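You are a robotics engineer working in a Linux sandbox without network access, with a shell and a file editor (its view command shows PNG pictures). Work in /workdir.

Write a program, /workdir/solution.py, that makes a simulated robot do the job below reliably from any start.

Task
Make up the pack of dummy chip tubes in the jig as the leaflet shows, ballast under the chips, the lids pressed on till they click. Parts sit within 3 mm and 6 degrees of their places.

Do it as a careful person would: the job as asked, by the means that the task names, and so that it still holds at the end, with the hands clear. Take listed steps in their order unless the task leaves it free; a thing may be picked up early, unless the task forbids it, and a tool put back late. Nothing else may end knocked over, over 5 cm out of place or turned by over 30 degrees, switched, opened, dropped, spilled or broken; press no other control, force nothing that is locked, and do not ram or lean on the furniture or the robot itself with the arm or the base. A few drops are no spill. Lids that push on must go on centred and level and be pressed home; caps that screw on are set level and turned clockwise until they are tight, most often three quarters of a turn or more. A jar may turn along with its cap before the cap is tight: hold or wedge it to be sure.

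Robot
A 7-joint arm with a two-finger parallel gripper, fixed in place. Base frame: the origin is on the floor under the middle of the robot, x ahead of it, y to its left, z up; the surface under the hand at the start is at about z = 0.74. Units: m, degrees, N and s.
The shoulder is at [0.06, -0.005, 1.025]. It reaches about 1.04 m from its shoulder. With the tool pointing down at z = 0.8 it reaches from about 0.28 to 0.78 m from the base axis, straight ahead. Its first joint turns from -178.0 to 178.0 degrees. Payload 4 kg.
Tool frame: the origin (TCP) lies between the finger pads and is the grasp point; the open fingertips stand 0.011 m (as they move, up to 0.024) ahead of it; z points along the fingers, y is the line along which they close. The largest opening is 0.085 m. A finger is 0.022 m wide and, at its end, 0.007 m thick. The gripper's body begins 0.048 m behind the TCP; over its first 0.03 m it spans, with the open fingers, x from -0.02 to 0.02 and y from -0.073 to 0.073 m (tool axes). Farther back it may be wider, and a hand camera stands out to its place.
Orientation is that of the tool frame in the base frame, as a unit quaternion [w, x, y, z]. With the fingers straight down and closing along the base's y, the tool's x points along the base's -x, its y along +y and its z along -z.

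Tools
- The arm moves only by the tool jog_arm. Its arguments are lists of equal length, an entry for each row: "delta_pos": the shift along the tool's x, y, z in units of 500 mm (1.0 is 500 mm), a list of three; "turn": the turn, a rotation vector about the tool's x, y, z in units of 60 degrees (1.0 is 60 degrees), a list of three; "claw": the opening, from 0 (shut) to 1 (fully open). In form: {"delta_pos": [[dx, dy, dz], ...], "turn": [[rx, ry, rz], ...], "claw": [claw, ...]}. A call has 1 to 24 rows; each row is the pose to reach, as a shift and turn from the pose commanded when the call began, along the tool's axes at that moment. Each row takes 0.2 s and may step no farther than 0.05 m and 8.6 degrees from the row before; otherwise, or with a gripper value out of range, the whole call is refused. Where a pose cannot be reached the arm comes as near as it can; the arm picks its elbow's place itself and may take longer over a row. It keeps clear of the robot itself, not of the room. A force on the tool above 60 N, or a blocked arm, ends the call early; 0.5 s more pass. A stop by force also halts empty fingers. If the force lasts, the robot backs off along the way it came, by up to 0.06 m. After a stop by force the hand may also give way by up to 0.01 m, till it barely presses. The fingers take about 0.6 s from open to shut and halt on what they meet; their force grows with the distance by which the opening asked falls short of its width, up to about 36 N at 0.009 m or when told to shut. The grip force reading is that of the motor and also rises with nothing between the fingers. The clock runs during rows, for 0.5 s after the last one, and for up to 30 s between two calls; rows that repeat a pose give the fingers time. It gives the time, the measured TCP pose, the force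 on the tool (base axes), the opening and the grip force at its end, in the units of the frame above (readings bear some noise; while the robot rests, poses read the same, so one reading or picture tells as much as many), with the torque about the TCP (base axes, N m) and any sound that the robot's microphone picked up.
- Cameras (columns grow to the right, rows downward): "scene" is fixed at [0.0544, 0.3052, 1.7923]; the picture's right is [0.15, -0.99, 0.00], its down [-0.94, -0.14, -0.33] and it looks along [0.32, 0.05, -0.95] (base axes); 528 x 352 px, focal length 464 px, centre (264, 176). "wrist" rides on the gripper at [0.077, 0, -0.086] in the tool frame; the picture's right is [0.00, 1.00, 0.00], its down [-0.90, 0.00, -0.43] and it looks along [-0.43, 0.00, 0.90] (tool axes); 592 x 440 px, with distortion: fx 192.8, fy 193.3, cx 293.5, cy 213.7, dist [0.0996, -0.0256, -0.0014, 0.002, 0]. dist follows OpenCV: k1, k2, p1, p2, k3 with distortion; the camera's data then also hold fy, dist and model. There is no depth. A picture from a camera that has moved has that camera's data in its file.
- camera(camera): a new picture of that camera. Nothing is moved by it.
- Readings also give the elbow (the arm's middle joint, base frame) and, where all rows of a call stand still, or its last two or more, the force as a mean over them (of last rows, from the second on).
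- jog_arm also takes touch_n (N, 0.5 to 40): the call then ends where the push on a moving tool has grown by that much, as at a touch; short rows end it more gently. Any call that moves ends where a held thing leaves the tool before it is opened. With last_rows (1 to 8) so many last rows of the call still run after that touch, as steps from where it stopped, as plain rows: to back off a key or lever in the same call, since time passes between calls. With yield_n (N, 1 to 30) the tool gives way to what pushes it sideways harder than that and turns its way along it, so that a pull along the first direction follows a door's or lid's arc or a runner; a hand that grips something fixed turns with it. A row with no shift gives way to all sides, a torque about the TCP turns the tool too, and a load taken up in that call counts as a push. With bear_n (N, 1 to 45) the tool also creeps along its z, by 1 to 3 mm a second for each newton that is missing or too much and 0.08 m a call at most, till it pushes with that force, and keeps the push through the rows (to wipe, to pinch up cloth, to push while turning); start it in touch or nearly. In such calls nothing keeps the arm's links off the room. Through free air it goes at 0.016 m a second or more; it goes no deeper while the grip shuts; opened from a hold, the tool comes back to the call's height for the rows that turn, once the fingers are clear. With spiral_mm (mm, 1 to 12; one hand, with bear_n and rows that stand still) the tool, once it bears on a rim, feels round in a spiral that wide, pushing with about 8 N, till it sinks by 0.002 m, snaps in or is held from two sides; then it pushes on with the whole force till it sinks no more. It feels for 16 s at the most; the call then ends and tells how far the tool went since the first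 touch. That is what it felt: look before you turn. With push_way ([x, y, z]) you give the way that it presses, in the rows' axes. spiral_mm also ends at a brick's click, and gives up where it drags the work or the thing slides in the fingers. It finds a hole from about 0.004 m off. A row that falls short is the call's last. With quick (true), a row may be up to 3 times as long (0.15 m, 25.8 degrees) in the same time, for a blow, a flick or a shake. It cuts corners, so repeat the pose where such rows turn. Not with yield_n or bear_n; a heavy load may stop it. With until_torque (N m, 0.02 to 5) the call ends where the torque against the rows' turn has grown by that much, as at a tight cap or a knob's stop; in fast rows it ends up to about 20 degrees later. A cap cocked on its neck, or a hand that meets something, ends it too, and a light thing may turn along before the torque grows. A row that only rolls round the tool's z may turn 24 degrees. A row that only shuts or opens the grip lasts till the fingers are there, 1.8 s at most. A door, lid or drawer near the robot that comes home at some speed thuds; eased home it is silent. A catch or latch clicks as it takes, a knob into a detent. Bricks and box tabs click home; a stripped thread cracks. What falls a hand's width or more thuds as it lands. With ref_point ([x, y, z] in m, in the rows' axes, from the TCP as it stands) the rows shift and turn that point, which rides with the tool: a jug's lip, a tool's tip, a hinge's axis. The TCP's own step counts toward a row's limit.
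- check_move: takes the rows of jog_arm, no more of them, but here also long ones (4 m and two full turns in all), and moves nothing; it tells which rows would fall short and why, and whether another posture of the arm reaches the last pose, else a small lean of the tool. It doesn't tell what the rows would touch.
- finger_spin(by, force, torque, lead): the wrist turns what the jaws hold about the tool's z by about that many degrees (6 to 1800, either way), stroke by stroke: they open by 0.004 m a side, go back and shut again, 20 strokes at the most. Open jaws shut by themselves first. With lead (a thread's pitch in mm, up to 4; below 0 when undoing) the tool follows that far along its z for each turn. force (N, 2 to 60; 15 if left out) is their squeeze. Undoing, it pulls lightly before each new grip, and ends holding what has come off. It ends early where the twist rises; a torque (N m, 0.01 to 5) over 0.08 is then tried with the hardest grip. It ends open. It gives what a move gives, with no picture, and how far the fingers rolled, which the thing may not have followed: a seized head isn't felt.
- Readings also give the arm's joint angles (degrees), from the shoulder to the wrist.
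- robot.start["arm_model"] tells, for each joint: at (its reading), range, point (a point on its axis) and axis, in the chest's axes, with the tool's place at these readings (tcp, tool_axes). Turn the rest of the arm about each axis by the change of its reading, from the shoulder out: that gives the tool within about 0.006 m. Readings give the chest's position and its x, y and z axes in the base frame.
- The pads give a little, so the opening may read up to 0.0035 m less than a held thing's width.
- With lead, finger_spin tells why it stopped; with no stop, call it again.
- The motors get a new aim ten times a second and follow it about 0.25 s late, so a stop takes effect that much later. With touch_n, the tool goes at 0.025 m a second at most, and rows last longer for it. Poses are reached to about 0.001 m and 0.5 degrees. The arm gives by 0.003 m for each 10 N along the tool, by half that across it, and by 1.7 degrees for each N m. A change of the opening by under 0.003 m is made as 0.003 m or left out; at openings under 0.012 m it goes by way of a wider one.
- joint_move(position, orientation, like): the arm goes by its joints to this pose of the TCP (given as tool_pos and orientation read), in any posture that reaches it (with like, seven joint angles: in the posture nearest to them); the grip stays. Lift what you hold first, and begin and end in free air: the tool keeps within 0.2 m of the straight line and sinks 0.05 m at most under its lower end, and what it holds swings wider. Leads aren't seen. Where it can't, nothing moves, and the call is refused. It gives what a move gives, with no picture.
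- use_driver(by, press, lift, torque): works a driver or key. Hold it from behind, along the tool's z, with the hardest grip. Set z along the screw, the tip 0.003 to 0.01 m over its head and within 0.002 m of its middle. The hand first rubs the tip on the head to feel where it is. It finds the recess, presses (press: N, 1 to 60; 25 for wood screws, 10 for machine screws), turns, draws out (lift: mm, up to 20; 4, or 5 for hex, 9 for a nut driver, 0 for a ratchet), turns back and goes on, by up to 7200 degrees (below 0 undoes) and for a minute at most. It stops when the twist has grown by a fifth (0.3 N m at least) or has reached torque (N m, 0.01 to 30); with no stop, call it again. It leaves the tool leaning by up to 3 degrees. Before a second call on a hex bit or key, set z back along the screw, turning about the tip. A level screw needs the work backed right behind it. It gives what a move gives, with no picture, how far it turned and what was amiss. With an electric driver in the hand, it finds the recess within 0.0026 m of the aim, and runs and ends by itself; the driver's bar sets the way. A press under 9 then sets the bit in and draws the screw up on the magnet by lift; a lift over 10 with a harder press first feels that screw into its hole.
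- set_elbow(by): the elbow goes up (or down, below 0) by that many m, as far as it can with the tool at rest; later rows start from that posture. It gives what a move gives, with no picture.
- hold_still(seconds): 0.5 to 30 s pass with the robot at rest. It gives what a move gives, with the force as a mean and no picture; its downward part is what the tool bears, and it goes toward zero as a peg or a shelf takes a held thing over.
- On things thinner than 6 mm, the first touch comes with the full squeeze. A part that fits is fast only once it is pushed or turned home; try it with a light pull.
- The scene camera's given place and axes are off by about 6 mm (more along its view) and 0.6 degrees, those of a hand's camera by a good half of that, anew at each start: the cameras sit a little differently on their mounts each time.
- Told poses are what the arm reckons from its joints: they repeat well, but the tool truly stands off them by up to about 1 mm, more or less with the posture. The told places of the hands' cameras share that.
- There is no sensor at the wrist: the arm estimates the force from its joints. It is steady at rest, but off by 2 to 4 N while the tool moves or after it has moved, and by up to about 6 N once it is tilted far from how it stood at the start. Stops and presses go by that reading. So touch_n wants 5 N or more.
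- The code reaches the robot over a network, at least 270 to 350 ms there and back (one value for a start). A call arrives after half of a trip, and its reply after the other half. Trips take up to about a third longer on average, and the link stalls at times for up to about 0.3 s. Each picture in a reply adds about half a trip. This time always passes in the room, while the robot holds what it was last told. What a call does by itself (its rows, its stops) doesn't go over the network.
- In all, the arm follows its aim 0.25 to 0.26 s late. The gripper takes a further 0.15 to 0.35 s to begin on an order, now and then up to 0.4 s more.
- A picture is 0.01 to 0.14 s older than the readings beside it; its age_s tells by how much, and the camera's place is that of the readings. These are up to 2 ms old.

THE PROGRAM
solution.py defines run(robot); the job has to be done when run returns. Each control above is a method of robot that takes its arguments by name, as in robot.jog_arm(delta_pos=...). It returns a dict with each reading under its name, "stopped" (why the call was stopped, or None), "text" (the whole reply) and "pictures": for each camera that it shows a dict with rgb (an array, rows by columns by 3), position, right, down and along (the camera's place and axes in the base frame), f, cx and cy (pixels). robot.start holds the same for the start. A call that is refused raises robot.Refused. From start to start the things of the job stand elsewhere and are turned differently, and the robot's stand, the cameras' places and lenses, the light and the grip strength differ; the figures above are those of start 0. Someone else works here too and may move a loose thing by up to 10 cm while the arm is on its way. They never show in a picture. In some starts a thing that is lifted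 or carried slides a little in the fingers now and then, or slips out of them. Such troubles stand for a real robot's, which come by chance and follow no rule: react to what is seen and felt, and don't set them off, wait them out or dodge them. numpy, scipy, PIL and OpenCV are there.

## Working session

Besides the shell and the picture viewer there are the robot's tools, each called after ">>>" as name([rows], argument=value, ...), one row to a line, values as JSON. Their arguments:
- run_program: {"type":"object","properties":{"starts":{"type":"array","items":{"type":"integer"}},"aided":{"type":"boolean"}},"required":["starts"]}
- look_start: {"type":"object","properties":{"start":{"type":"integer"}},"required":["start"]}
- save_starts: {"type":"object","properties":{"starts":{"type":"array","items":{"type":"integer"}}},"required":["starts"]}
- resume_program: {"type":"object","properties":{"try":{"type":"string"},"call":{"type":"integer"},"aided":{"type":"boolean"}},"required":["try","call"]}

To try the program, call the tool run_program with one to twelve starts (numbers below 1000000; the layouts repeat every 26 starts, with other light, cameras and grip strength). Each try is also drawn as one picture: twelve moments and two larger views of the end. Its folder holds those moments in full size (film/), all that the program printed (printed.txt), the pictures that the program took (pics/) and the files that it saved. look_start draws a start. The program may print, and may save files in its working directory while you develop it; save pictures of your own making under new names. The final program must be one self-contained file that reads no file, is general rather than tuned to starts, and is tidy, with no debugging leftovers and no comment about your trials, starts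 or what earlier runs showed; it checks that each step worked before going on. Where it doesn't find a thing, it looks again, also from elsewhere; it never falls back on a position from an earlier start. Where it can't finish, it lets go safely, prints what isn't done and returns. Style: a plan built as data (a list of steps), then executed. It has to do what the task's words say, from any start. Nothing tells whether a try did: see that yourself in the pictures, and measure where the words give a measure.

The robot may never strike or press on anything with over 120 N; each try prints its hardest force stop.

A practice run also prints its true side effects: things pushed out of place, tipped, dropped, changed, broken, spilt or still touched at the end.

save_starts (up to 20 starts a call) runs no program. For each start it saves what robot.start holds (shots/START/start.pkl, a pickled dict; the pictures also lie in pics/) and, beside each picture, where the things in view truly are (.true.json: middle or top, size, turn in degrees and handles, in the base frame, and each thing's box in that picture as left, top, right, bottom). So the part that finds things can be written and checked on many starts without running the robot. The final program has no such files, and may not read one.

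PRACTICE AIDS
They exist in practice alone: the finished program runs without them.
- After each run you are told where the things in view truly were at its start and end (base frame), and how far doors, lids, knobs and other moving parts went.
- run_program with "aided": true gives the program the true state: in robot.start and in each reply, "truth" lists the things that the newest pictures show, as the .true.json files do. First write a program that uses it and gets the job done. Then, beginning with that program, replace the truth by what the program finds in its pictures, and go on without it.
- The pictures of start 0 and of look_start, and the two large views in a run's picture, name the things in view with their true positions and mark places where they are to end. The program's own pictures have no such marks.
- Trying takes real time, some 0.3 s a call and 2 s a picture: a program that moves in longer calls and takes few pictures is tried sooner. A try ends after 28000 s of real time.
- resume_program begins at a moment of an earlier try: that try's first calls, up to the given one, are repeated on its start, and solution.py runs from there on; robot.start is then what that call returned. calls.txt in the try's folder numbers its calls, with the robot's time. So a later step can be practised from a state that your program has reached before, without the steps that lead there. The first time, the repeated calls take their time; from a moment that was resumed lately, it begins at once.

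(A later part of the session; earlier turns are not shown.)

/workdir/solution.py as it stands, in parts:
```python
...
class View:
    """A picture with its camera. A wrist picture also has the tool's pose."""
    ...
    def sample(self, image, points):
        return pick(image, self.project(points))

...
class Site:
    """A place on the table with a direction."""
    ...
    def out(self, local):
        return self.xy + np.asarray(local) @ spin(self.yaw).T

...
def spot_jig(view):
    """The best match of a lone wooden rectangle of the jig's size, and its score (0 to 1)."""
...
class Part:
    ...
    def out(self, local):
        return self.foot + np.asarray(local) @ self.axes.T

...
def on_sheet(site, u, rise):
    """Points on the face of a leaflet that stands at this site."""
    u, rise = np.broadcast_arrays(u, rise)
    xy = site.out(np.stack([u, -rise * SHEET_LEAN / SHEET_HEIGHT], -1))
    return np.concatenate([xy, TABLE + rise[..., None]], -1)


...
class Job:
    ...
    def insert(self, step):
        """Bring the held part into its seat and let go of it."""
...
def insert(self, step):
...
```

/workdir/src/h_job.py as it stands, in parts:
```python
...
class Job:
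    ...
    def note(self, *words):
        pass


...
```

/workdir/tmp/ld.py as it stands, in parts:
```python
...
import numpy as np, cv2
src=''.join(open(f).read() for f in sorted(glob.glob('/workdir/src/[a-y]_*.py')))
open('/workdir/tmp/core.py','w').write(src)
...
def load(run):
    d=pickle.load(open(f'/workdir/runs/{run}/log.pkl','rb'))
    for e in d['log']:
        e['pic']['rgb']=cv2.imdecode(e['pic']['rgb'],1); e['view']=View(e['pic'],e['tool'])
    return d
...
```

```bash
cd /workdir && cat src/g_bench.py
```

```text
# ---------------------------------------------------------------- the bench

def box_distance(site, half, top, points):
    flat = np.abs(site.local(points[..., :2])) - half
    return np.maximum(flat.max(-1), points[..., 2] - top)


def part_distance(part, points):
    """Roughly how far points lie outside a part, or the space under it."""
    kind, site = part.kind, Site(part.xy, part.yaw)
    if kind is CARRIER:
        ribs = [box_distance(Site(site.out([u, 0]), part.yaw), RIB_HALF, part.foot[2] + kind.height, points)
                for u in (PITCH / 2, -PITCH / 2)]
        return np.min(ribs + [box_distance(site, CARRIER_HALF, part.foot[2] + PLATE, points)], 0)
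    if part.tilt:
        length, height = np.abs(spin(part.tilt)) @ (kind.radius, kind.height / 2)
        return box_distance(site, (length, kind.radius), part.middle[2] + height, points)
    return np.maximum(np.linalg.norm(points[..., :2] - part.xy, axis=-1) - kind.radius,
                      points[..., 2] - part.foot[2] - kind.height)


def hand_at(pose, gap):
    return pose.pos + hand_cloud(round(gap, 3)) @ pose.axes.T


@lru_cache
def hand_cloud(gap):
    return np.concatenate(hand_pieces(gap))


@dataclass(frozen=True)
class Grasp:
    """A way to grip a part. Turn, lean and the contact's height count in the part's own frame."""
    part: Part
    turn: float
    lean: float
    contact: float
    gap: float
    bite: float = 0.008
    rib: int = 0

    @cached_property
    def pose(self):
        pose = Pose.of(self.part.out([self.rib * PITCH / 2, 0, self.contact]),
                       self.part.axes @ Pose(0, self.turn, self.lean).axes)
        return pose.shifted((self.bite - tip_ahead(2 * self.part.kind.radius)) * pose.axes[:, 2])

    @property
    def erects(self):
        """Whether the part can be set down upright from this grip."""
        return LEAN_RANGE[0] < self.lean < LEAN_RANGE[1] and self.contact > self.part.kind.height / 2

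    @property
    def lays(self):
        """Whether the part can be laid on its side from this grip."""
        return LEAN_RANGE[0] < wrap(self.lean + 90, 180) < LEAN_RANGE[1]

    @property
    def is_straight(self):
        """Whether it is a grip from straight above on a standing part, as fitting needs it."""
        return self.lean == 0 and self.part.tilt == 0


def grasps_on(part):
    """The grasps that are worth rating."""
    kind, outward = part.kind, bearing(part.xy) - part.yaw
    gaps = 2 * (kind.radius + np.array([0.005, 0.009, 0.013]))

    def high(lean):
        return max(kind.height - kind.grip_depth + 0.008, 0.004 + np.abs(heading(lean)) @ (0.008, 0.011))

    if not part.tilt:
        ways = product((90, -90), (1, -1)) if kind is CARRIER else product(outward + np.arange(-120, 121, 10), [0])
        return [Grasp(part, turn, lean, high(lean), gap, rib=rib)
                for (turn, rib), lean, gap in product(ways, (0, 10, 20, 30, 40, 50, 58), gaps[:2])
                if lean == 0 or abs(wrap(turn - outward)) < 65]
    cos, sin = heading(part.tilt)
    ways = [(turn, wrap(lean + bearing([cos, sin * heading(turn)[0]])))
            for turn, lean in product(range(0, 360, 10), (-42, -35, -20, 0, 15, 30, 42, 48, 55))]
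    grasps = [Grasp(part, turn, lean, contact, gap, bite)
              for (turn, lean), gap, bite in product(ways, gaps, (0.008, 0.004))
              for contact in (high(lean), kind.height / 2, kind.height - high(lean))]
    return [grasp for grasp in grasps if grasp.erects or grasp.lays]


class Bench:
    """What is known of the table: the jig, the leaflet, the parts and the free room."""

    def __init__(self, jig, views):
        self.table_top = at_height(grid(jig.xy, (0.5, 0.11), 0.01, jig.yaw).reshape(-1, 2), TABLE)
        self.jig, self.sheet = jig, spot_sheet([view.balance(self.table_top) for view in views], jig)
        self.loose, self.fitted = [], []
        self.mesh = grid(jig.xy, WORK_AREA, CELL, jig.yaw)
        self.bare = self.clutter = np.ones(self.mesh.shape[:2], np.float32)

    def learn(self, views, wanted):
        """Find the loose parts anew; wanted tells how many there are of each kind."""
        self.bare = bare_table(views, self.mesh).astype(np.uint8)
        top = cv2.morphologyEx(cv2.morphologyEx(self.bare, cv2.MORPH_OPEN, np.ones((9, 9))),
                               cv2.MORPH_CLOSE, np.ones((81, 81)))
        top = cv2.erode(top, np.ones((13, 13)))
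        self.loose, self.table_top = [], at_height(self.mesh[::8, ::8][top[::8, ::8] > 0], TABLE)
        standing_room = top * (self.distance(at_height(self.mesh, TABLE)) > 0.012)
        found = []
        for kind in wanted:
            if kind is CARRIER:
                score, xy, yaw = spot_carrier(views, self.mesh, self.jig.yaw)
                found += [(1.0, Part(kind, at_height(xy, TABLE), yaw))] * int(score > 0.45)
                continue
            for score, xy in peaks(round_scores(views, kind, self.mesh) * standing_room, self.mesh, 0.2)[:6]:
                part = Part(kind, at_height(xy, TABLE))
                near = [view for view in views if view.shows(part.foot + kind.height * UP)]
                near.sort(key=lambda view: np.linalg.norm(view.origin - part.foot))
                part, match = fit_part(near[:4], part, 0.008)
                found.append((score * match, part))
        for merit, part in sorted(found, key=lambda item: -item[0]):
            missing = wanted[part.kind] > sum(other.kind is part.kind for other in self.loose)
            if missing and merit > 0.06 and self.distance(part.foot) > part.kind.radius - 0.008:
                self.loose.append(part)

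    def map_clutter(self):
        """Mark what is neither bare table nor a known thing."""
        unknown = (self.bare == 0) & (self.distance(at_height(self.mesh, TABLE)) > 0.012)
        unknown = cv2.morphologyEx(unknown.astype(np.uint8), cv2.MORPH_OPEN, np.ones((5, 5)))
        self.clutter = cv2.distanceTransform(1 - unknown, cv2.DIST_L2, 5) * CELL

    def missing(self, wanted):
        return wanted - Counter(part.kind for part in self.loose)

    def newcomers(self, known):
        """The round parts that do not stand where they were known to stand."""
        def stays(part):
            return any(old.kind is part.kind and np.linalg.norm(old.foot - part.foot) < 0.004 for old in known)

        return [part for part in self.loose if part.kind is not CARRIER and not stays(part)]

    def shun(self, xy):
        """Keep away from a spot where something unknown was felt."""
        self.clutter = np.minimum(self.clutter, np.linalg.norm(self.mesh - xy, axis=-1) - 0.06,
                                  dtype=np.float32)

    def distance(self, points, but=None):
        """How far points lie from the jig, the leaflet and the parts."""
        u, v = np.moveaxis(self.sheet.local(points[..., :2]), -1, 0)
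        rise = points[..., 2] - TABLE
        face = (rise * SHEET_LEAN + v * SHEET_HEIGHT) / np.hypot(SHEET_LEAN, SHEET_HEIGHT)
        sheet = np.max([np.abs(u) - SHEET_HALF, face, rise - SHEET_HEIGHT, -v - SHEET_DEPTH], 0)
        parts = [part_distance(part, points) for part in self.loose + self.fitted if part is not but]
        return np.min([sheet, box_distance(self.jig, JIG_HALF, JIG_TOP, points)] + parts, 0)

    def gap_under(self, points):
        """How far points keep off the table and the jig with its sockets; below 0 if they sink in."""
        u, v = np.abs(self.jig.local(points[:, :2])).T
        in_socket = np.minimum(SOCKET_RADIUS - np.hypot(np.minimum(u, np.abs(u - PITCH)), v),
                               points[:, 2] - SOCKET_FLOOR)
        off_jig = np.maximum(box_distance(self.jig, JIG_HALF, JIG_TOP, points), in_socket)
        return np.minimum(off_jig, points[:, 2] - TABLE).min()

    def bears(self, part):
        """Whether a part touches anything that could hold it up."""
        return min(self.gap_under(part.skin), self.distance(part.skin).min()) < 0.008

    def unexplained(self, view):
        """1 on the pixels over the table that show no hand, leaflet or known round part."""
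        face = grid(np.array([0, 0.5]), (SHEET_HALF, 0.5), 0.035).reshape(-1, 2)
        known = [part.skin for part in self.loose + self.fitted if part.kind is not CARRIER]
        sheet = on_sheet(self.sheet, face[:, 0], face[:, 1] * SHEET_HEIGHT)
        return view.clear * view.cover(self.table_top) * (1 - view.cover(sheet, *known, margin=1))

    def clutter_distance(self, points):
        """How far points lie from strange low things and from the table's edge."""
        cells = (self.jig.local(points[:, :2]) + WORK_AREA)[:, ::-1] / CELL
        return np.maximum(pick(self.clutter, cells[None])[0], points[:, 2] - TABLE - 0.035)

    def roominess(self, grasp):
        """How much room the hand has at a grasp (up to about 15); 0 if it does not fit or reach."""
        part, pose = grasp.part, grasp.pose
        raised = pose.shifted((CARRY_LEVEL - TABLE) * UP)
        if not (abs(pose.roll) < MOST_ROLL and LEAN_RANGE[0] < pose.lean < LEAN_RANGE[1]
                and abs(pose.twist) < 125 and pose.in_reach() and raised.in_reach()):
            return 0
        points = hand_at(pose, grasp.gap)
        if part_distance(part, points).min() < 0.002:
            return 0
        if part.tilt:
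            points = np.concatenate([points, hand_at(pose, 2 * part.kind.radius)])
        room = self.distance(points, but=part).min()
        if min(room, points[:, 2].min() - TABLE) < 0.002:
            return 0
        return (1000 * min(room, 0.007) + 200 * min(room, 0.02)
                + 300 * np.clip(self.clutter_distance(points).min(), 0, 0.012))

    def ease(self, grasp):
        """How well a grasp holds, shows its part to the camera and leads on to the fitting."""
        part, pose = grasp.part, grasp.pose
        sight = np.linspace(pose.pos, pose.pos + pose.axes @ CAMERA_AT, 15)
        hidden = self.distance(sight, but=part).min() < 0.012
        return (400 * (grasp.gap / 2 - part.kind.radius) + 1000 * grasp.bite
                - 3 * hidden - 4 * (not grasp.is_straight) - 12 * (not grasp.erects)
                - abs(pose.lean) / 10 - abs(pose.roll) / 5 - abs(pose.twist - 30) / 100)

    def best_grasp(self, parts):
        """The best way to take one of these parts, or None."""
        rooms = [(self.roominess(grasp), grasp) for part in parts for grasp in grasps_on(part)]
        rated = [(room + self.ease(grasp), grasp) for room, grasp in rooms if room]
        return max(rated, key=lambda item: item[0])[1] if rated else None

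    def next_grasp(self, kind):
        """A grasp on a part that fell on the jig, else on one of this kind, or on what blocks it."""
        parts = [part for part in self.loose if part.tilt and
                 box_distance(self.jig, JIG_HALF, HIGH, part.skin).min() < -0.003]
        parts = parts or [part for part in self.loose if part.kind is kind]
        grasp = self.best_grasp(parts)
        if grasp or not parts:
            return grasp
        skin = np.concatenate([part.skin for part in parts])
        others = [(part_distance(other, skin).min(), other) for other in self.loose if other not in parts]
        near = [other for gap, other in sorted(others, key=lambda item: item[0]) if gap < 0.04]
        return next(filter(None, (self.best_grasp([other]) for other in near)), None)

    def free_place(self, grasp):
        """The grasp moved to a roomy place: its part upright, or else lying ready to be stood up."""
        kind = grasp.part.kind
        spots = at_height(self.mesh[::10, ::10].reshape(-1, 2), TABLE)
        size = CARRIER_HALF[0] if kind is CARRIER else kind.radius if grasp.erects else kind.height / 2
        room = np.minimum(self.distance(spots), self.clutter_distance(spots)) - max(size, kind.radius)
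        merit = np.minimum(room, 0.04) - 0.04 * np.linalg.norm(spots[:, :2] - grasp.part.xy, axis=1)
        for index in np.argsort(-merit):
            spot = spots[index]
            if room[index] < 0.012 or not Pose(spot + 0.23 * UP, 0).in_reach(0.005):
                continue
            for swing in sorted(range(-180, 180, 30), key=abs):
                yaw = bearing(spot) + grasp.pose.twist + swing
                if grasp.erects:
                    moved = replace(grasp, part=Part(kind, spot, yaw - grasp.turn))
                else:
                    turn = 0 if grasp.lean > 0 else 180
                    lying = Part.about(kind, spot + kind.radius * UP, yaw - turn, 90)
                    moved = replace(grasp, part=lying, turn=turn)
                if self.roominess(moved) > 13:
                    if grasp.erects or getattr(self.best_grasp([moved.part]), "erects", False):
                        return moved
        raise Trouble("there is no free place on the table")
```

```bash
cd /workdir && cat src/h_job.py src/z_dev.py
```

```text
# ---------------------------------------------------------------- the work

@dataclass(frozen=True)
class Hold:
    """A part in the fingers: its foot in the tool frame, and the view of it as it was gripped."""
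    grasp: Grasp
    foot: np.ndarray
    view: View

    @property
    def kind(self):
        return self.grasp.part.kind

    @cached_property
    def skin(self):
        """Points on the part, in the tool frame."""
        return self.foot + rings(self.kind) @ Pose(0, 0, self.grasp.lean).axes

    def pose_for(self, foot, yaw, lean=0):
        pose = Pose(foot, yaw, lean)
        return pose.shifted(-pose.axes @ self.foot)


class Job:
    def __init__(self, robot):
        self.robot, self.arm = robot, Arm(robot)
        self.mount, self.bench, self.hold = np.zeros(6), None, None

    # -------- looking

    def look(self):
        picture = self.robot.camera(camera="wrist")["pictures"]["wrist"]
        view = View(picture, self.arm.pos, self.arm.read["opening"], self.mount)
        return view.balance(self.bench.table_top) if self.bench else view

    def viewpoint(self, xy, z, yaw, lean=0):
        """A pose with the camera as nearly over xy as the arm's reach and the leaflet allow."""
        for back, rise, more in product(np.arange(0, 0.4, 0.02), (0, 0.04, 0.08), (0, 10, 20)):
            pose = self.raised(Pose(at_height(xy - back * heading(bearing(xy)), z + rise), yaw, lean + more))
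            pose = pose.shifted(-at_height((pose.axes @ CAMERA_AT)[:2], 0))
            if pose.in_reach() and self.is_free([pose]):
                return pose
        raise Mishap("there is no place to look from")

    def look_from(self, xy, z, yaw, lean=0):
        self.travel(self.viewpoint(xy, z, yaw, lean))
        return self.look()

    def find_jig(self):
        """Find the jig and the leaflet, and calibrate the hand's camera on the jig's screws."""
        pictures = self.robot.start["pictures"]
        spotted = [spot_jig(View(pictures["scene"])),
                   spot_jig(View(pictures["wrist"], np.array(self.robot.start["tool_pos"])))]
        for turn in (30, 60, 0, -30, 90, -60):
            self.arm.move(Pose(at_height(0.55 * heading(turn), HIGH), turn, 20), rest=3)
            spotted.append(spot_jig(self.look()))
            score, jig = max(spotted, key=lambda item: item[0])
            if score < 0.65:
                continue
            views = []
            self.arm.move(Pose(at_height(jig.out([0, 0.1]), HIGH), jig.yaw - 90))
            for u, v, z, turn, lean in JIG_VIEWS:
                self.arm.move(self.viewpoint(jig.out([u, v]), z, jig.yaw + turn, lean), rest=3)
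                views.append(self.look())
            result = calibrate(views, jig)
            if result:
                self.mount, jig = result
                for view in views:
                    view.remount(self.mount)
                self.bench = Bench(jig, views)
                return views
            spotted = []
            self.arm.move(self.arm.aim.with_z(HIGH))
        raise Trouble("the jig was not found")

    def look_round(self, places):
        """Views from those of these places that the arm gets to."""
        views = []
        for place in places:
            try:
                views.append(self.look_from(*place))
            except Mishap:
                self.arm.unwind()
        return views

    def examine(self, kind, xy):
        """Look closely how a part lies near xy and enter it on the bench; None if it is not there."""
        spots = [xy + spin(bearing(xy)) @ shift for shift in CLOSE_VIEWS]
        z = CLOSE_BY if box_distance(self.bench.jig, JIG_HALF, HIGH, at_height(xy, 0)) > 0.1 else OVER_JIG
        views = self.look_round((spot, z, bearing(spot), 10) for spot in spots)
        part = fit_fallen(views, kind, xy, self.bench) if len(views) > 2 else None
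        self.note("examine", kind.name, xy, part and (part.middle, round(part.yaw), round(part.tilt, 1)))
        if part:
            self.bench.loose.append(part)
        return part

    def survey(self, steps, views=()):
        """Look the table over for these steps' parts, also from elsewhere; gives the kinds missing."""
        bench, wanted = self.bench, Counter(step.kind for step in steps)
        known, disturbed = bench.loose, not views
        for shift, turn in ((0, 0), (0.09, 50), (-0.09, -50)):
            spots = [(bench.jig.out([u + shift, v + shift / 2]), lean) for u, v, lean in SURVEY_VIEWS]
            fresh = self.look_round((xy, 0.96, bearing(xy) + turn, lean) for xy, lean in spots)
            views = [*views, *fresh]
            bench.learn(views, wanted)
            self.note("survey", len(bench.loose), len(steps))
            doubtful = bench.newcomers(known) if disturbed else []
            bench.loose = [part for part in bench.loose if part not in doubtful]
            for part in doubtful:
                self.examine(part.kind, part.xy)
            for kind in bench.missing(wanted):
                for _, xy in spot_fallen(views, kind, bench)[:4]:
                    if kind in bench.missing(wanted):
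                        self.examine(kind, xy)
            bench.map_clutter()
            if not bench.missing(wanted):
                break
            views = fresh
        return bench.missing(wanted)

    # -------- moving

    def is_free(self, poses):
        if not self.bench:
            return True
        points = np.concatenate([hand_at(pose, self.arm.gap) for pose in poses])
        return self.bench.distance(points).min() > 0.005

    def raised(self, pose):
        """The pose, lifted if need be till the hand and its load pass over all parts."""
        points = [hand_cloud(round(self.arm.gap, 3))] + ([self.hold.skin] if self.hold else [])
        return pose.with_z(max(pose.pos[2], CARRY_LEVEL - (np.concatenate(points) @ pose.axes[2]).min()))

    def go(self, poses):
        arrived = self.arm.follow(poses)
        self.feel_hold()
        if not arrived:
            raise Mishap(self.arm.read["stopped"] or "the arm fell short")

    def travel(self, goal):
        """Go up, across and down to a pose, round the leaflet if it is in the way."""
        start = self.arm.aim
        up, over = self.raised(start), self.raised(goal)
        for spare, back, rise in product((0, -0.1), np.arange(0, 0.3, 0.04), (0, 0.06)):
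            stops = [up] + [pose.shifted(at_height(-back * heading(bearing(pose.pos)), rise))
                            for pose in (up, over) if back or rise] + [over]
            across = [self.raised(pose) for a, b in zip(stops, stops[1:]) for pose in line(a, b, 0.036)]
            if all(pose.in_reach(spare) for pose in across) and self.is_free(across):
                return self.go(line(start, up, 0.025) + across + line(over, goal) + [goal] * 3)
        raise Mishap("there is no free way for the hand")

    def lower(self, drop, step=0.005, touch=8):
        """Go straight down; True if something stopped the tool on the way."""
        return not self.arm.move(self.arm.aim.shifted(-drop * UP), step, touch_n=touch)

    # -------- holding

    def grips(self):
        """Whether something keeps the fingers from the opening asked."""
        return self.arm.read["opening"] > self.arm.gap + 0.0007

    def feel_hold(self):
        if self.hold and (not self.grips() or "left the tool" in (self.arm.read["stopped"] or "")):
            name = self.hold.kind.name
            self.let_go()
            raise Mishap(f"the {name} slipped out of the fingers")

    def check_hold(self, view):
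        """Make sure that the held part has not moved in the fingers."""
        hold = self.hold
        slide, match = slide_between(hold.view, view, hold.grasp.part)
        self.note("hold", slide * 1000, match)
        if match < 0.2 or abs(slide) > 0.002:
            self.hold = replace(hold, foot=hold.foot + (0, 0, slide * (match > 0.2)))
            raise Mishap(f"the {hold.kind.name} has moved in the fingers")

    def held_foot(self):
        return self.arm.pos + self.arm.axes @ self.hold.foot

    def aim_anew(self, grasp):
        """Look at the grasp's part from close by and go over it; gives the grasp as it is then."""
        bench, part = self.bench, grasp.part
        if part.tilt:
            bench.loose.remove(part)
            seen = self.examine(part.kind, part.xy)
            grasp = seen and bench.best_grasp([seen])
            if not grasp:
                raise Mishap(f"the fallen {part.kind.name} cannot be taken")
        self.arm.gap = grasp.gap
        self.travel(self.raised(grasp.pose))
        if part.tilt:
            return grasp
        seen, match = fit_part([self.look()], part, 0.008, turn=5 * (part.kind is CARRIER))
        self.note("see", part.kind.name, match, seen.foot - part.foot)
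        bench.loose.remove(part)
        if match < 0.2:
            raise Mishap(f"the {part.kind.name} is not where it was")
        bench.loose.append(seen)
        return replace(grasp, part=seen)

    def grab(self, grasp):
        """Go down to a part and shut the fingers on it."""
        arm, part, kind = self.arm, grasp.part, grasp.part.kind
        self.bench.loose.remove(part)
        pose = grasp.pose
        above = pose.with_z(arm.aim.pos[2])
        self.go(line(arm.aim, above) + [above])
        if self.lower(above.pos[2] - pose.pos[2]):
            raise Mishap(f"the hand met something on its way to the {kind.name}")
        self.go([pose] * 2)
        arm.heard = ""
        arm.set_gap(2 * kind.radius - kind.squeeze)
        if "crack" in arm.heard:
            arm.set_gap(grasp.gap)
            raise Trouble(f"the {kind.name} cracked in the fingers")
        view = self.look()
        seen, match = fit_part([view], part, 0.012)
        offset = abs((seen.xy - part.xy) @ heading(pose.yaw))
        self.note("held", offset * 1000, match, arm.read["opening"], arm.read["gripper_force"])
        too_wide = arm.read["opening"] > 2 * kind.radius + 0.002
        if not self.grips() or too_wide or (grasp.is_straight and match > 0.25 and offset > 0.005):
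            arm.set_gap(grasp.gap)
            raise Mishap(f"the fingers missed the {kind.name}")
        foot = (part.foot - arm.pos) @ arm.axes
        foot[1] = ((part.foot - pose.pos) @ pose.axes)[1]
        self.hold = Hold(grasp, foot, view)

    def let_go(self):
        gap, self.hold = self.hold.grasp.gap, None
        self.arm.set_gap(gap)

    def set_down(self):
        """Put the held part on a free place."""
        for _ in range(4):
            place = self.bench.free_place(self.hold.grasp)
            self.note("set_down", place.part.xy, place.part.tilt, place.pose.twist, place.pose.lean, self.bench.roominess(place))
            pose = self.hold.pose_for(place.part.foot, place.pose.yaw, place.pose.lean)
            self.travel(self.raised(pose))
            if not self.lower(self.arm.aim.pos[2] - pose.pos[2] - 0.02):
                self.lower(0.024, 0.003)
            self.feel_hold()
            if self.arm.pos[2] < pose.pos[2] + 0.013:
                self.let_go()
                return self.bench.loose.append(place.part)
            self.bench.shun(place.part.xy)
        raise Trouble(f"the {self.hold.kind.name} could not be set down")

    def fetch(self, kind):
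        """Take a standing part from straight above, after any moves that make this possible."""
        for _ in range(8):
            grasp = self.bench.next_grasp(kind)
            if not grasp:
                raise Mishap(f"no {kind.name} was found that the hand can take")
            grasp = self.aim_anew(grasp)
            self.note("grasp", grasp.part.kind.name, grasp.part.xy, grasp.part.tilt, 'pose', grasp.pose.twist, grasp.pose.lean, grasp.pose.roll, 'lean', grasp.lean, grasp.contact, grasp.bite, grasp.gap, self.bench.roominess(grasp))
            self.grab(grasp)
            if grasp.is_straight and grasp.part.kind is kind:
                return
            self.set_down()
        raise Mishap(f"the {kind.name} could not be taken from above")

    # -------- fitting

    def place_of(self, step):
        jig = self.bench.jig
        return Part(step.kind, at_height(jig.out([step.socket * PITCH, 0]), step.seat), jig.yaw)

    def mouth(self, view, socket):
        """The middle of a tube's mouth."""
        tube = self.place_of(Step(TUBE, socket, JIG_TOP, SOCKET_FLOOR))
        seen, match = fit_part([view], tube, 0.004)
        self.note("tube", (seen.xy - tube.xy) * 1000, match)
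        if match < 0.25:
            raise Mishap("the tube's mouth is not seen")
        return seen.xy

    def sight(self, step):
        """Where the held part has to go in, and the tool's yaw for it."""
        place = self.place_of(step)
        view = self.look_from(place.xy, TABLE, place.yaw + step.turn)
        self.check_hold(view)
        if step.kind is CARRIER:
            mouths = np.array([self.mouth(view, socket) for socket in SOCKETS])
            return mouths.mean(0), bearing(mouths[0] - mouths[-1]) + step.turn
        return place.xy if step.kind is TUBE else self.mouth(view, step.socket), place.yaw

    def insert(self, step):
        """Bring the held part into its seat and let go of it."""
        arm = self.arm
        middle, yaw = self.sight(step)
        self.travel(self.hold.pose_for(at_height(middle, step.rim + 0.012), yaw))
        for nudge in NUDGES:
            for height in (0.007, 0.003):
                miss = at_height(middle + nudge, step.rim + height) - self.held_foot()
                self.go([arm.aim.shifted(miss)] * 4)
            touched = self.lower(0.012, 0.0015)
            self.note("entry", touched, (self.held_foot() - at_height(middle, step.rim)) * 1000, arm.read["wrist_force"])
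            self.feel_hold()
            self.check_hold(self.look())
            if self.held_foot()[2] < step.rim - 0.005:
                break
            self.go([arm.aim.shifted(0.006 * UP)] * 2)
        else:
            raise Mishap(f"the {step} does not go into its place")
        drop = self.held_foot()[2] - step.seat + 0.004
        if step.falls:
            drop = min(drop, arm.pos[2] - tip_ahead(arm.read["opening"]) - TUBE_TOP - 0.002)
        touched = self.lower(drop, 0.004)
        self.note("down", touched, (self.held_foot() - at_height(middle, step.seat)) * 1000, arm.read["wrist_force"])
        self.let_go()

    def press(self, lid):
        """Press a lid home with the fingertips, harder if it does not snap."""
        arm = self.arm
        top = lid.foot + (LID.height + tip_ahead(0.02)) * UP
        self.travel(Pose(top + 0.012 * UP, lid.yaw))
        arm.set_gap(0.02)
        for force in (28, 40):
            self.go([replace(arm.aim, pos=top + 0.005 * UP)] * 3)
            self.lower(0.008 + force / 1200, 0.0014, force)
            self.note("press", arm.heard, arm.pos - top, arm.read["wrist_force"])
            self.go(line(arm.aim, arm.aim.with_z(top[2] + 0.012), 0.01))
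            if "snap" in arm.heard or "click" in arm.heard:
                return
        raise Mishap("it did not snap on")

    def is_fitted(self, step):
        """Whether pictures from the side and from above show the step's part in its place."""
        place = self.place_of(step)
        self.arm.gap = max(self.arm.gap, 0.06)
        for yaw in (place.yaw + step.turn, place.yaw - 90 - step.turn):
            views = [self.look_from(place.xy + aside * heading(yaw), OVER_JIG, yaw) for aside in (0.075, 0)]
            seen, match = fit_part(views, place, 0.003, rise=0.012)
            self.note("fitted", str(step), (seen.foot - place.foot) * 1000, match, [round(likeness(view, place), 2) for view in views])
            if step.kind in (BALLAST, CHIPS):
                if lies_inside(views[1], place):
                    return True
            elif (match > 0.3 and abs(seen.foot[2] - step.seat) < 0.006
                  and max(likeness(view, place) for view in views) > (0.1 if step.kind in SLEEVES else 0.65)):
                return True
        return False

    # -------- the whole job

    def landing(self, todo):
        """The step at whose place a part like the next step's has come to sit, or None."""
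        alike = [step for step in todo if step.seat == todo[0].seat]
        return next((step for step in alike if self.is_fitted(replace(step, kind=todo[0].kind))), None)

    def recover(self, todo):
        """Get ready to try again; gives the step whose part has fallen into its place, if any."""
        bench, kind = self.bench, todo[0].kind
        if self.arm.cramped:
            self.arm.unwind()
        if self.hold:
            return self.set_down()
        step = self.landing(todo)
        if not step:
            if kind in self.survey(todo):
                raise Trouble(f"a {kind.name} is missing")
        elif step.kind is not kind:
            astray = self.place_of(replace(step, kind=kind))
            bench.loose = [part for part in bench.loose if part.kind is not kind] + [astray]
        else:
            return step

    def do_next(self, todo):
        """Fit the next part; gives the step that is done."""
        for attempt in range(7):
            step = todo[0]
            try:
                landed = attempt and self.recover(todo)
                if landed:
                    step = landed
                else:
                    self.fetch(step.kind)
                    self.insert(step)
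                    if not self.is_fitted(step):
                        raise Mishap("it is not seen in its place")
                if step.kind is LID:
                    self.press(self.place_of(step))
                return step
            except Mishap as mishap:
                print(f"{step}: {mishap}")
                self.note("MISHAP", mishap)
        raise Trouble(f"the {todo[0]} failed time after time")

    def work_off(self, todo):
        """Do the steps in their order, taking each off the list when it is done."""
        self.arm.unwind()
        self.survey(todo, self.find_jig())
        while todo:
            done = self.do_next(todo)
            todo.remove(done)
            self.bench.fitted.append(self.place_of(done))

    def withdraw(self):
        """Put down what is held and lift the hand clear."""
        with suppress(Trouble, Mishap):
            if self.hold:
                self.set_down()
        if self.hold:
            self.lower(self.arm.aim.pos[2] - TABLE)
            self.let_go()
        self.arm.move(self.arm.aim.with_z(max(self.arm.aim.pos[2], 0.95)), 0.025)
        self.arm.move(self.arm.aim.with_z(HIGH))

    def note(self, *words):
        pass


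def run(robot):
    job, todo = Job(robot), list(PLAN)
    try:
        job.work_off(todo)
    except (Trouble, Mishap, robot.Refused) as trouble:
        print(f"Stopped: {trouble}. Not done: {', '.join(map(str, todo))}.")
    else:
        print("The pack is made up.")
    job.withdraw()


import time, pickle, sys, traceback
np.set_printoptions(suppress=True, precision=4, linewidth=170)
LOG=[]; NOTES=open('notes.txt','w'); JOBS=[]
def _note(self,*w):
    print('t%.0f/%.0f'%(self.arm.read['time_s'],time.process_time()),*[round(x,4) if isinstance(x,float) else x for x in w],file=NOTES,flush=True)
Job.note=_note
def _look(self):
    if not JOBS: JOBS.append(self)
    r=self.robot.camera(camera='wrist'); p=r['pictures']['wrist']; h=self.hold
    f=sys._getframe(1)
    while f.f_code.co_name in ('look_from','<listcomp>','look_round'): f=f.f_back
    g=f.f_locals.get('grasp'); st=f.f_locals.get('step')
    LOG.append(dict(tag=f.f_code.co_name,t=self.arm.read['time_s'],pic={**p,'rgb':cv2.imencode('.png',p['rgb'])[1]},tool=self.arm.pos,truth=r.get('truth'),gap=self.arm.read['opening'],joints=self.arm.read.get('joint angles'),
        hold=h and (h.kind.name,h.foot,h.grasp.lean,h.grasp.pose.yaw,h.grasp.part.yaw),grasp=g and (g.part.kind.name,g.part.foot,g.part.yaw,g.pose.yaw,g.lean,g.part.tilt),about=(f.f_locals['kind'].name,f.f_locals['xy']) if f.f_code.co_name=='examine' else None,bench=self.bench and [[(q.kind.name,q.foot,q.yaw,q.tilt) for q in l] for l in (self.bench.loose,self.bench.fitted)],step=st and (st.kind.name,st.socket)))
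    self.note('pic',len(LOG)-1,LOG[-1]['tag'])
    view=View(p,self.arm.pos,self.arm.read['opening'],self.mount)
    return view.balance(self.bench.table_top) if self.bench else view
Job.look=_look
_follow=Arm.follow
def follow(self,poses,**o):
    h=self.heard; p0=self.pos
    ok=_follow(self,poses,**o)
    if not ok and 'as much as was asked' not in (self.read['stopped'] or '') or self.heard[len(h):] not in ('','snap'):
        print('t%.0f'%self.read['time_s'],'STOP/HEARD',(self.read['stopped'] or '')[:60],self.heard[len(h):],p0,self.pos,self.read['opening'],file=NOTES,flush=True)
    return ok
Arm.follow=follow
_run=run
def run(robot):
    try: _run(robot)
    except Exception: traceback.print_exc(file=sys.stdout)
    j=JOBS[0]
    pickle.dump(dict(log=LOG,mount=j.mount,jig=j.bench and (j.bench.jig.xy,j.bench.jig.yaw),sheet=j.bench and (j.bench.sheet.xy,j.bench.sheet.yaw)),open('log.pkl','wb'))
```

```bash
cd /workdir && cat > tmp/strip.py <<'EOF'
import glob, re
src = "".join(open(f).read() for f in sorted(glob.glob('/workdir/src/[a-y]_*.py')))
lines = [l for l in src.split("\n") if "self.note(" not in l]
src = "\n".join(lines)
src = src.replace("\n    def note(self, *words):\n        pass\n", "")
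src = src.replace("touched = self.lower", "self.lower")
src = re.sub(r"\n+# -{40,}", lambda m: "\n\n\n" + m.group(0).lstrip("\n"), src)
open('/workdir/solution.py', 'w').write(src.rstrip("\n") + "\n")
EOF
sed -i 's/for attempt in range(7):/for attempt in range(10):/' src/h_job.py
python3 tmp/strip.py; python3 -m pyflakes solution.py; python3 -m py_compile solution.py; wc -l solution.py; grep -n "note" solution.py; awk 'length>115' solution.py | wc -l
python3 - <<'EOF'
import re
s=open('/workdir/solution.py').read()
names=set(re.findall(r'\b[A-Z][A-Z_]{2,}\b',s))|set(re.findall(r'def (\w+)',s))|set(re.findall(r'class (\w+)',s))
for n in sorted(names):
    c=len(re.findall(r'\b'+n+r'\b',s))
    if c<2: print(n,c)
EOF
cat tmp/t_leaf2.py; ls shots | wc -l; ls shots/3 shots/3/pics
```

```text
1531 solution.py
0
INTER_LINEAR 1
MORPH_TOPHAT 1
TCP 1
ZYX 1
__str__ 1
from t_stray import *
ims=[]
for s in range(26):
    st=pickle.load(open(f'/workdir/shots/{s}/start.pkl','rb')); v=View(st['pictures']['scene'])
    T=[t for t in json.load(open(f'/workdir/shots/{s}/pics/000_scene.true.json'))['things'] if t['name']=='tube pack leaflet']
    if not T: print(s,'none'); continue
    t=T[0]; S=Site(np.array(t['centre'][:2]),t['yaw']+180); S=Site(S.out([0,0.085]),S.yaw)
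    u,r=np.meshgrid(np.linspace(0.23,-0.23,230),np.linspace(0.28,-0.02,170))
    im=v.sample(v.rgb,on_sheet(S,u,r)).astype(np.uint8).copy(); cv2.putText(im,str(s),(200,20),0,0.5,(255,0,0),1); ims.append(im)
mont(ims,6,'a.png')
40
shots/3:
pics
start.pkl

shots/3/pics:
000_scene.json
000_scene.png
000_scene.true.json
000_wrist.json
000_wrist.png
000_wrist.true.json
python3.13: No module named pyflakes
```

```bash
cd /workdir && cat > tmp/lint.py <<'EOF'
import ast,sys,builtins
src=open('/workdir/solution.py').read(); t=ast.parse(src)
loads={n.id for n in ast.walk(t) if isinstance(n,ast.Name) and isinstance(n.ctx,ast.Load)}
attrs={n.attr for n in ast.walk(t) if isinstance(n,ast.Attribute) and isinstance(n.ctx,ast.Load)}
for n in t.body:
    if isinstance(n,(ast.Import,ast.ImportFrom)):
        for a in n.names:
            if (a.asname or a.name) not in loads: print('unused import',a.name)
for f in ast.walk(t):
    if isinstance(f,ast.FunctionDef):
        st={n.id for n in ast.walk(f) if isinstance(n,ast.Name) and isinstance(n.ctx,ast.Store)}|{a.arg for a in f.args.args}
        ld={n.id for n in ast.walk(f) if isinstance(n,ast.Name) and isinstance(n.ctx,ast.Load)}
        for x in st-ld-{'_','self'}: print('unused local',f.name,x)
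        if f.name not in loads|attrs and not f.name.startswith('__'): print('unused def',f.name)
for n in ast.walk(t):
    if isinstance(n,ast.Attribute) and isinstance(n.ctx,ast.Store) and n.attr not in attrs: print('unused attr',n.attr)
stores={n.id for n in ast.walk(t) if isinstance(n,ast.Name) and isinstance(n.ctx,ast.Store)}|{a.arg for a in ast.walk(t) if isinstance(a,ast.arg)}|{n.name for n in ast.walk(t) if isinstance(n,(ast.FunctionDef,ast.ClassDef))}|{(a.asname or a.name) for n in ast.walk(t) if isinstance(n,(ast.Import,ast.ImportFrom)) for a in n.names}|{n.name for n in ast.walk(t) if isinstance(n,ast.ExceptHandler)}
print('undefined',loads-stores-set(dir(builtins)))
for n in t.body:
    if isinstance(n,ast.Assign):
        for x in ast.walk(n):
            if isinstance(x,ast.Name) and isinstance(x.ctx,ast.Store) and x.id not in loads: print('unused const',x.id)
EOF
python3 tmp/lint.py
cat > tmp/t_leaf3.py <<'EOF'
import sys,pickle,numpy as np,cv2
sys.path.insert(0,'/workdir')
from solution import *
ims=[]
for s in range(26):
    st=pickle.load(open(f'/workdir/shots/{s}/start.pkl','rb')); v=View(st['pictures']['scene'])
    w=View(st['pictures']['wrist'],np.array(st['tool_pos']))
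    sc,jig=max([spot_jig(v),spot_jig(w)],key=lambda x:x[0])
    S=Site(jig.out([0,-0.15]),jig.yaw)
    u,r=np.meshgrid(np.linspace(0.3,-0.3,260),np.linspace(0.33,-0.06,170))
    im=v.sample(v.rgb,on_sheet(S,u,r)).astype(np.uint8).copy(); cv2.putText(im,str(s),(225,20),0,0.5,(255,0,0),1); ims.append(im)
while len(ims)%6: ims.append(ims[0]*0)
M=np.vstack([np.hstack(ims[i:i+6]) for i in range(0,len(ims),6)])
cv2.imwrite('/workdir/tmp/leaf26.png',M[...,::-1])
EOF
python3 tmp/t_leaf3.py
```

```text
undefined set()
```

View /workdir/tmp/leaf26.png

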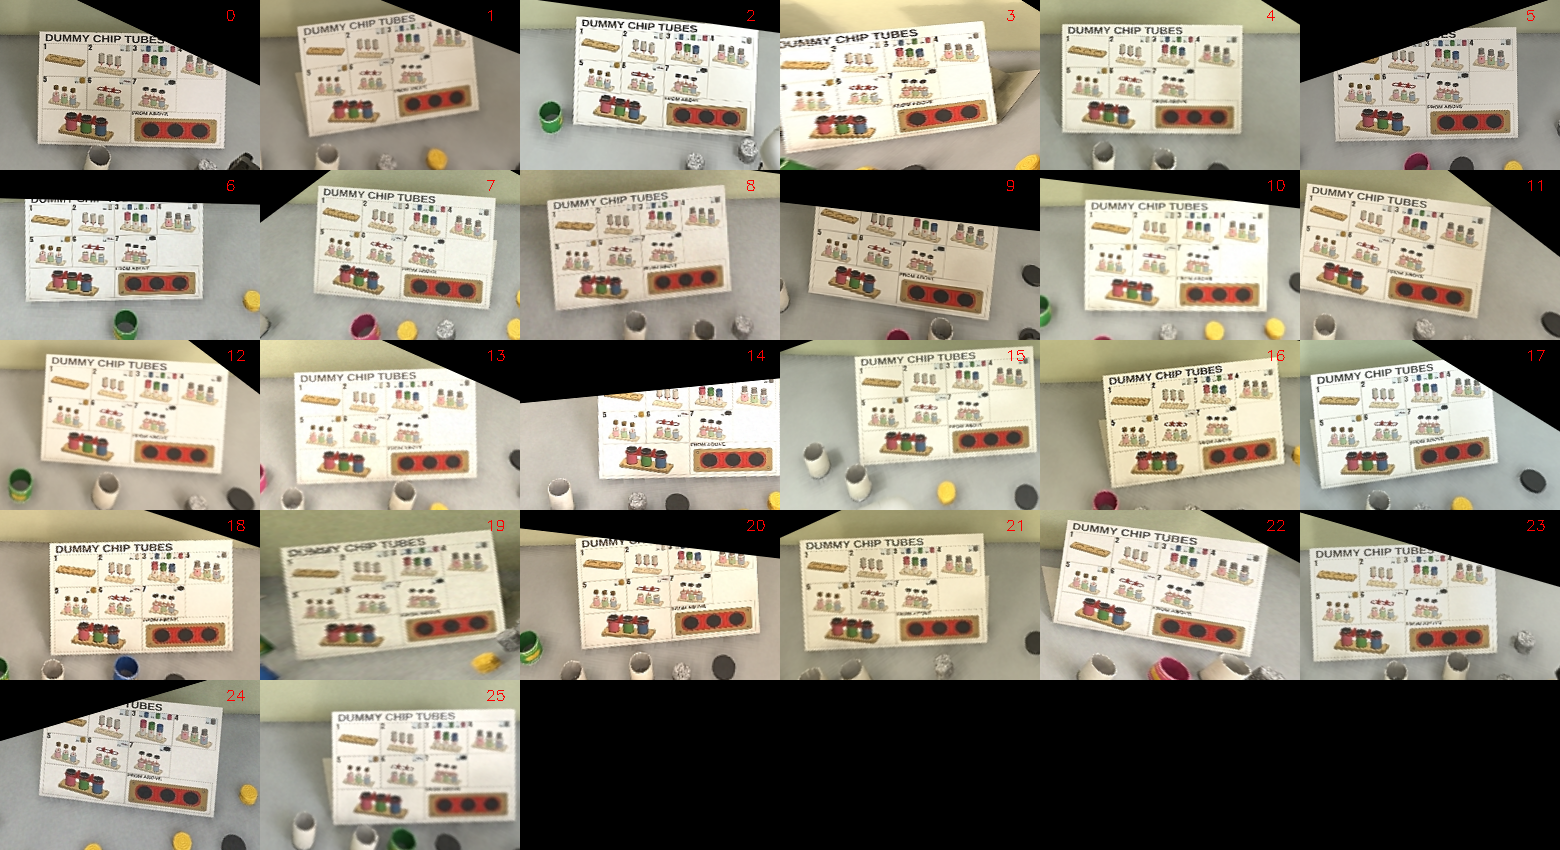

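>>> run_program(starts=[124,126,127,128,109])

```text
start 124: the program ran to its end; ended at 862 s after 430 calls; force stops 0; side effects: none; picture: runs/029_start124/film.png
truly, at the start (base frame, m): plain tube middle [0.71, 0.236, 0.787], turned 73.0 degrees; pink sleeve middle [0.526, 0.436, 0.774], turned 151.0 degrees; ballast weight middle [0.455, 0.061, 0.765], turned -58.0 degrees; fake chip stack middle [0.478, -0.235, 0.758], turned -96.0 degrees; plain tube middle [0.555, 0.562, 0.787], turned -104.0 degrees; green sleeve middle [0.774, 0.495, 0.774], turned 131.0 degrees; ballast weight middle [0.705, 0.151, 0.765], turned 51.0 degrees; fake chip stack middle [0.53, 0.055, 0.758], turned -121.0 degrees; plain tube middle [0.696, 0.376, 0.787], turned 10.0 degrees; blue sleeve middle [0.465, 0.546, 0.774], turned 26.0 degrees; ballast weight middle [0.618, -0.061, 0.765], turned 120.0 degrees; fake chip stack middle [0.611, 0.009, 0.758], turned -119.0 degrees; tube carrier middle [0.506, 0.218, 0.754], turned -79.0 degrees; tube lid middle [0.505, -0.058, 0.748], turned -23.0 degrees; tube lid middle [0.726, 0.057, 0.748], turned 173.0 degrees; tube lid middle [0.641, -0.187, 0.748], turned 91.0 degrees
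truly, at the end (base frame, m): pink sleeve middle [0.617, 0.305, 0.791], turned 170.0 degrees; green sleeve middle [0.617, 0.231, 0.791], turned 129.0 degrees; blue sleeve middle [0.617, 0.156, 0.791], turned 36.0 degrees; tube carrier middle [0.617, 0.23, 0.839], turned -90.0 degrees; tube lid middle [0.618, 0.304, 0.84], turned 44.0 degrees; tube lid middle [0.618, 0.23, 0.839], turned -132.0 degrees; tube lid middle [0.617, 0.156, 0.839], turned 167.0 degrees; tube pack leaflet middle [0.888, 0.176, 0.873], turned -87.0 degrees
The pack is made up.

start 126: the program ran to its end; ended at 780 s after 398 calls; force stops 0; side effects: none; picture: runs/029_start126/film.png
truly, at the start (base frame, m): plain tube middle [0.644, 0.448, 0.787], turned 113.0 degrees; pink sleeve middle [0.65, 0.294, 0.774], turned 173.0 degrees; ballast weight middle [0.573, -0.016, 0.765], turned -6.0 degrees; fake chip stack middle [0.418, 0.056, 0.758], turned -22.0 degrees; plain tube middle [0.652, 0.185, 0.787], turned 70.0 degrees; green sleeve middle [0.455, 0.422, 0.774], turned -17.0 degrees; ballast weight middle [0.538, 0.065, 0.765], turned -180.0 degrees; fake chip stack middle [0.507, -0.085, 0.758], turned -29.0 degrees; plain tube middle [0.542, 0.396, 0.787], turned -141.0 degrees; blue sleeve middle [0.468, 0.611, 0.774], turned -38.0 degrees; ballast weight middle [0.652, 0.086, 0.765], turned -153.0 degrees; fake chip stack middle [0.487, -0.019, 0.758], turned -169.0 degrees; tube carrier middle [0.429, 0.206, 0.754], turned -104.0 degrees; tube lid middle [0.394, -0.036, 0.748], turned -114.0 degrees; tube lid middle [0.582, -0.089, 0.748], turned -164.0 degrees; tube lid middle [0.672, -0.077, 0.748], turned -75.0 degrees
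truly, at the end (base frame, m): pink sleeve middle [0.568, 0.304, 0.791], turned -131.0 degrees; green sleeve middle [0.567, 0.231, 0.791], turned 1.0 degrees; blue sleeve middle [0.568, 0.156, 0.791], turned -35.0 degrees; tube carrier middle [0.567, 0.229, 0.839], turned -90.0 degrees; tube lid middle [0.568, 0.23, 0.839], turned -49.0 degrees; tube lid middle [0.568, 0.156, 0.839], turned -96.0 degrees; tube lid middle [0.568, 0.304, 0.839], turned -8.0 degrees; tube pack leaflet middle [0.84, 0.252, 0.873], turned -100.0 degrees
The pack is made up.

start 127: the program ran to its end; ended at 788 s after 398 calls; force stops 0; side effects: none; picture: runs/029_start127/film.png
truly, at the start (base frame, m): plain tube middle [0.656, 0.179, 0.787], turned -103.0 degrees; pink sleeve middle [0.478, 0.481, 0.774], turned 95.0 degrees; ballast weight middle [0.469, -0.03, 0.765], turned 152.0 degrees; fake chip stack middle [0.423, 0.072, 0.758], turned -111.0 degrees; plain tube middle [0.64, 0.308, 0.787], turned 8.0 degrees; green sleeve middle [0.65, 0.558, 0.774], turned -38.0 degrees; ballast weight middle [0.724, 0.004, 0.765], turned 81.0 degrees; fake chip stack middle [0.613, -0.023, 0.758], turned -122.0 degrees; plain tube middle [0.598, 0.417, 0.787], turned -94.0 degrees; blue sleeve middle [0.425, 0.593, 0.774], turned -138.0 degrees; ballast weight middle [0.626, 0.08, 0.765], turned -71.0 degrees; fake chip stack middle [0.505, 0.068, 0.758], turned -166.0 degrees; tube carrier middle [0.489, 0.32, 0.754], turned -92.0 degrees; tube lid middle [0.374, -0.052, 0.748], turned -125.0 degrees; tube lid middle [0.46, -0.099, 0.748], turned -90.0 degrees; tube lid middle [0.733, -0.152, 0.748], turned 109.0 degrees
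truly, at the end (base frame, m): pink sleeve middle [0.567, 0.304, 0.791], turned 110.0 degrees; green sleeve middle [0.567, 0.231, 0.791], turned -18.0 degrees; blue sleeve middle [0.567, 0.157, 0.791], turned -133.0 degrees; tube carrier middle [0.567, 0.231, 0.839], turned -90.0 degrees; tube lid middle [0.567, 0.156, 0.839], turned -37.0 degrees; tube lid middle [0.568, 0.304, 0.839], turned -18.0 degrees; tube lid middle [0.568, 0.23, 0.839], turned -179.0 degrees; tube pack leaflet middle [0.804, 0.279, 0.873], turned -89.0 degrees
The pack is made up.

start 128: the program ran to its end; ended at 1116 s after 558 calls; force stops 0; side effects: none; picture: runs/029_start128/film.png
truly, at the start (base frame, m): plain tube middle [0.453, 0.385, 0.787], turned -12.0 degrees; pink sleeve middle [0.634, 0.374, 0.774], turned -111.0 degrees; ballast weight middle [0.575, -0.042, 0.765], turned 18.0 degrees; fake chip stack middle [0.716, 0.068, 0.758], turned 3.0 degrees; plain tube middle [0.482, 0.495, 0.787], turned -21.0 degrees; green sleeve middle [0.539, 0.396, 0.774], turned 47.0 degrees; ballast weight middle [0.638, -0.116, 0.765], turned -38.0 degrees; fake chip stack middle [0.688, 0.258, 0.758], turned 130.0 degrees; plain tube middle [0.741, 0.527, 0.787], turned -154.0 degrees; blue sleeve middle [0.62, 0.541, 0.774], turned -10.0 degrees; ballast weight middle [0.506, -0.229, 0.765], turned -88.0 degrees; fake chip stack middle [0.832, -0.1, 0.758], turned 80.0 degrees; tube carrier middle [0.484, 0.203, 0.754], turned -56.0 degrees; tube lid middle [0.502, 0.053, 0.748], turned -88.0 degrees; tube lid middle [0.493, -0.112, 0.748], turned -88.0 degrees; tube lid middle [0.714, -0.044, 0.748], turned 90.0 degrees
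truly, at the end (base frame, m): pink sleeve middle [0.618, 0.254, 0.791], turned -83.0 degrees; green sleeve middle [0.617, 0.18, 0.791], turned 72.0 degrees; tube carrier middle [0.617, 0.18, 0.839], turned -90.0 degrees; tube lid middle [0.618, 0.106, 0.839], turned -64.0 degrees; tube lid middle [0.618, 0.254, 0.839], turned -15.0 degrees; tube lid middle [0.618, 0.18, 0.839], turned 154.0 degrees; tube pack leaflet middle [0.898, 0.188, 0.873], turned -96.0 degrees
blue sleeve (right): the blue sleeve has moved in the fingers
blue sleeve (right): the blue sleeve has moved in the fingers
ballast (left): the ballast slipped out of the fingers
ballast (left): the fingers missed the ballast
The pack is made up.

start 109: the program ran to its end; ended at 783 s after 398 calls; force stops 0; side effects: none; picture: runs/029_start109/film.png
truly, at the start (base frame, m): plain tube middle [0.392, 0.34, 0.787], turned -118.0 degrees; pink sleeve middle [0.643, 0.243, 0.774], turned 137.0 degrees; ballast weight middle [0.377, 0.155, 0.765], turned -49.0 degrees; fake chip stack middle [0.58, -0.036, 0.758], turned 73.0 degrees; plain tube middle [0.657, 0.552, 0.787], turned -142.0 degrees; green sleeve middle [0.422, 0.449, 0.774], turned 148.0 degrees; ballast weight middle [0.742, -0.084, 0.765], turned -78.0 degrees; fake chip stack middle [0.646, 0.043, 0.758], turned -7.0 degrees; plain tube middle [0.572, 0.407, 0.787], turned -118.0 degrees; blue sleeve middle [0.566, 0.522, 0.774], turned -176.0 degrees; ballast weight middle [0.553, 0.071, 0.765], turned -77.0 degrees; fake chip stack middle [0.397, 0.088, 0.758], turned 171.0 degrees; tube carrier middle [0.491, 0.237, 0.754], turned -90.0 degrees; tube lid middle [0.424, -0.142, 0.748], turned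 -87.0 degrees; tube lid middle [0.654, 0.153, 0.748], turned -129.0 degrees; tube lid middle [0.619, -0.141, 0.748], turned 3.0 degrees
truly, at the end (base frame, m): pink sleeve middle [0.568, 0.305, 0.791], turned -143.0 degrees; green sleeve middle [0.568, 0.23, 0.791], turned 161.0 degrees; blue sleeve middle [0.568, 0.156, 0.791], turned -159.0 degrees; tube carrier middle [0.568, 0.23, 0.839], turned -90.0 degrees; tube lid middle [0.568, 0.23, 0.839], turned -9.0 degrees; tube lid middle [0.568, 0.156, 0.839], turned -33.0 degrees; tube lid middle [0.568, 0.304, 0.839], turned 76.0 degrees; tube pack leaflet middle [0.818, 0.241, 0.873], turned -89.0 degrees
The pack is made up.
```

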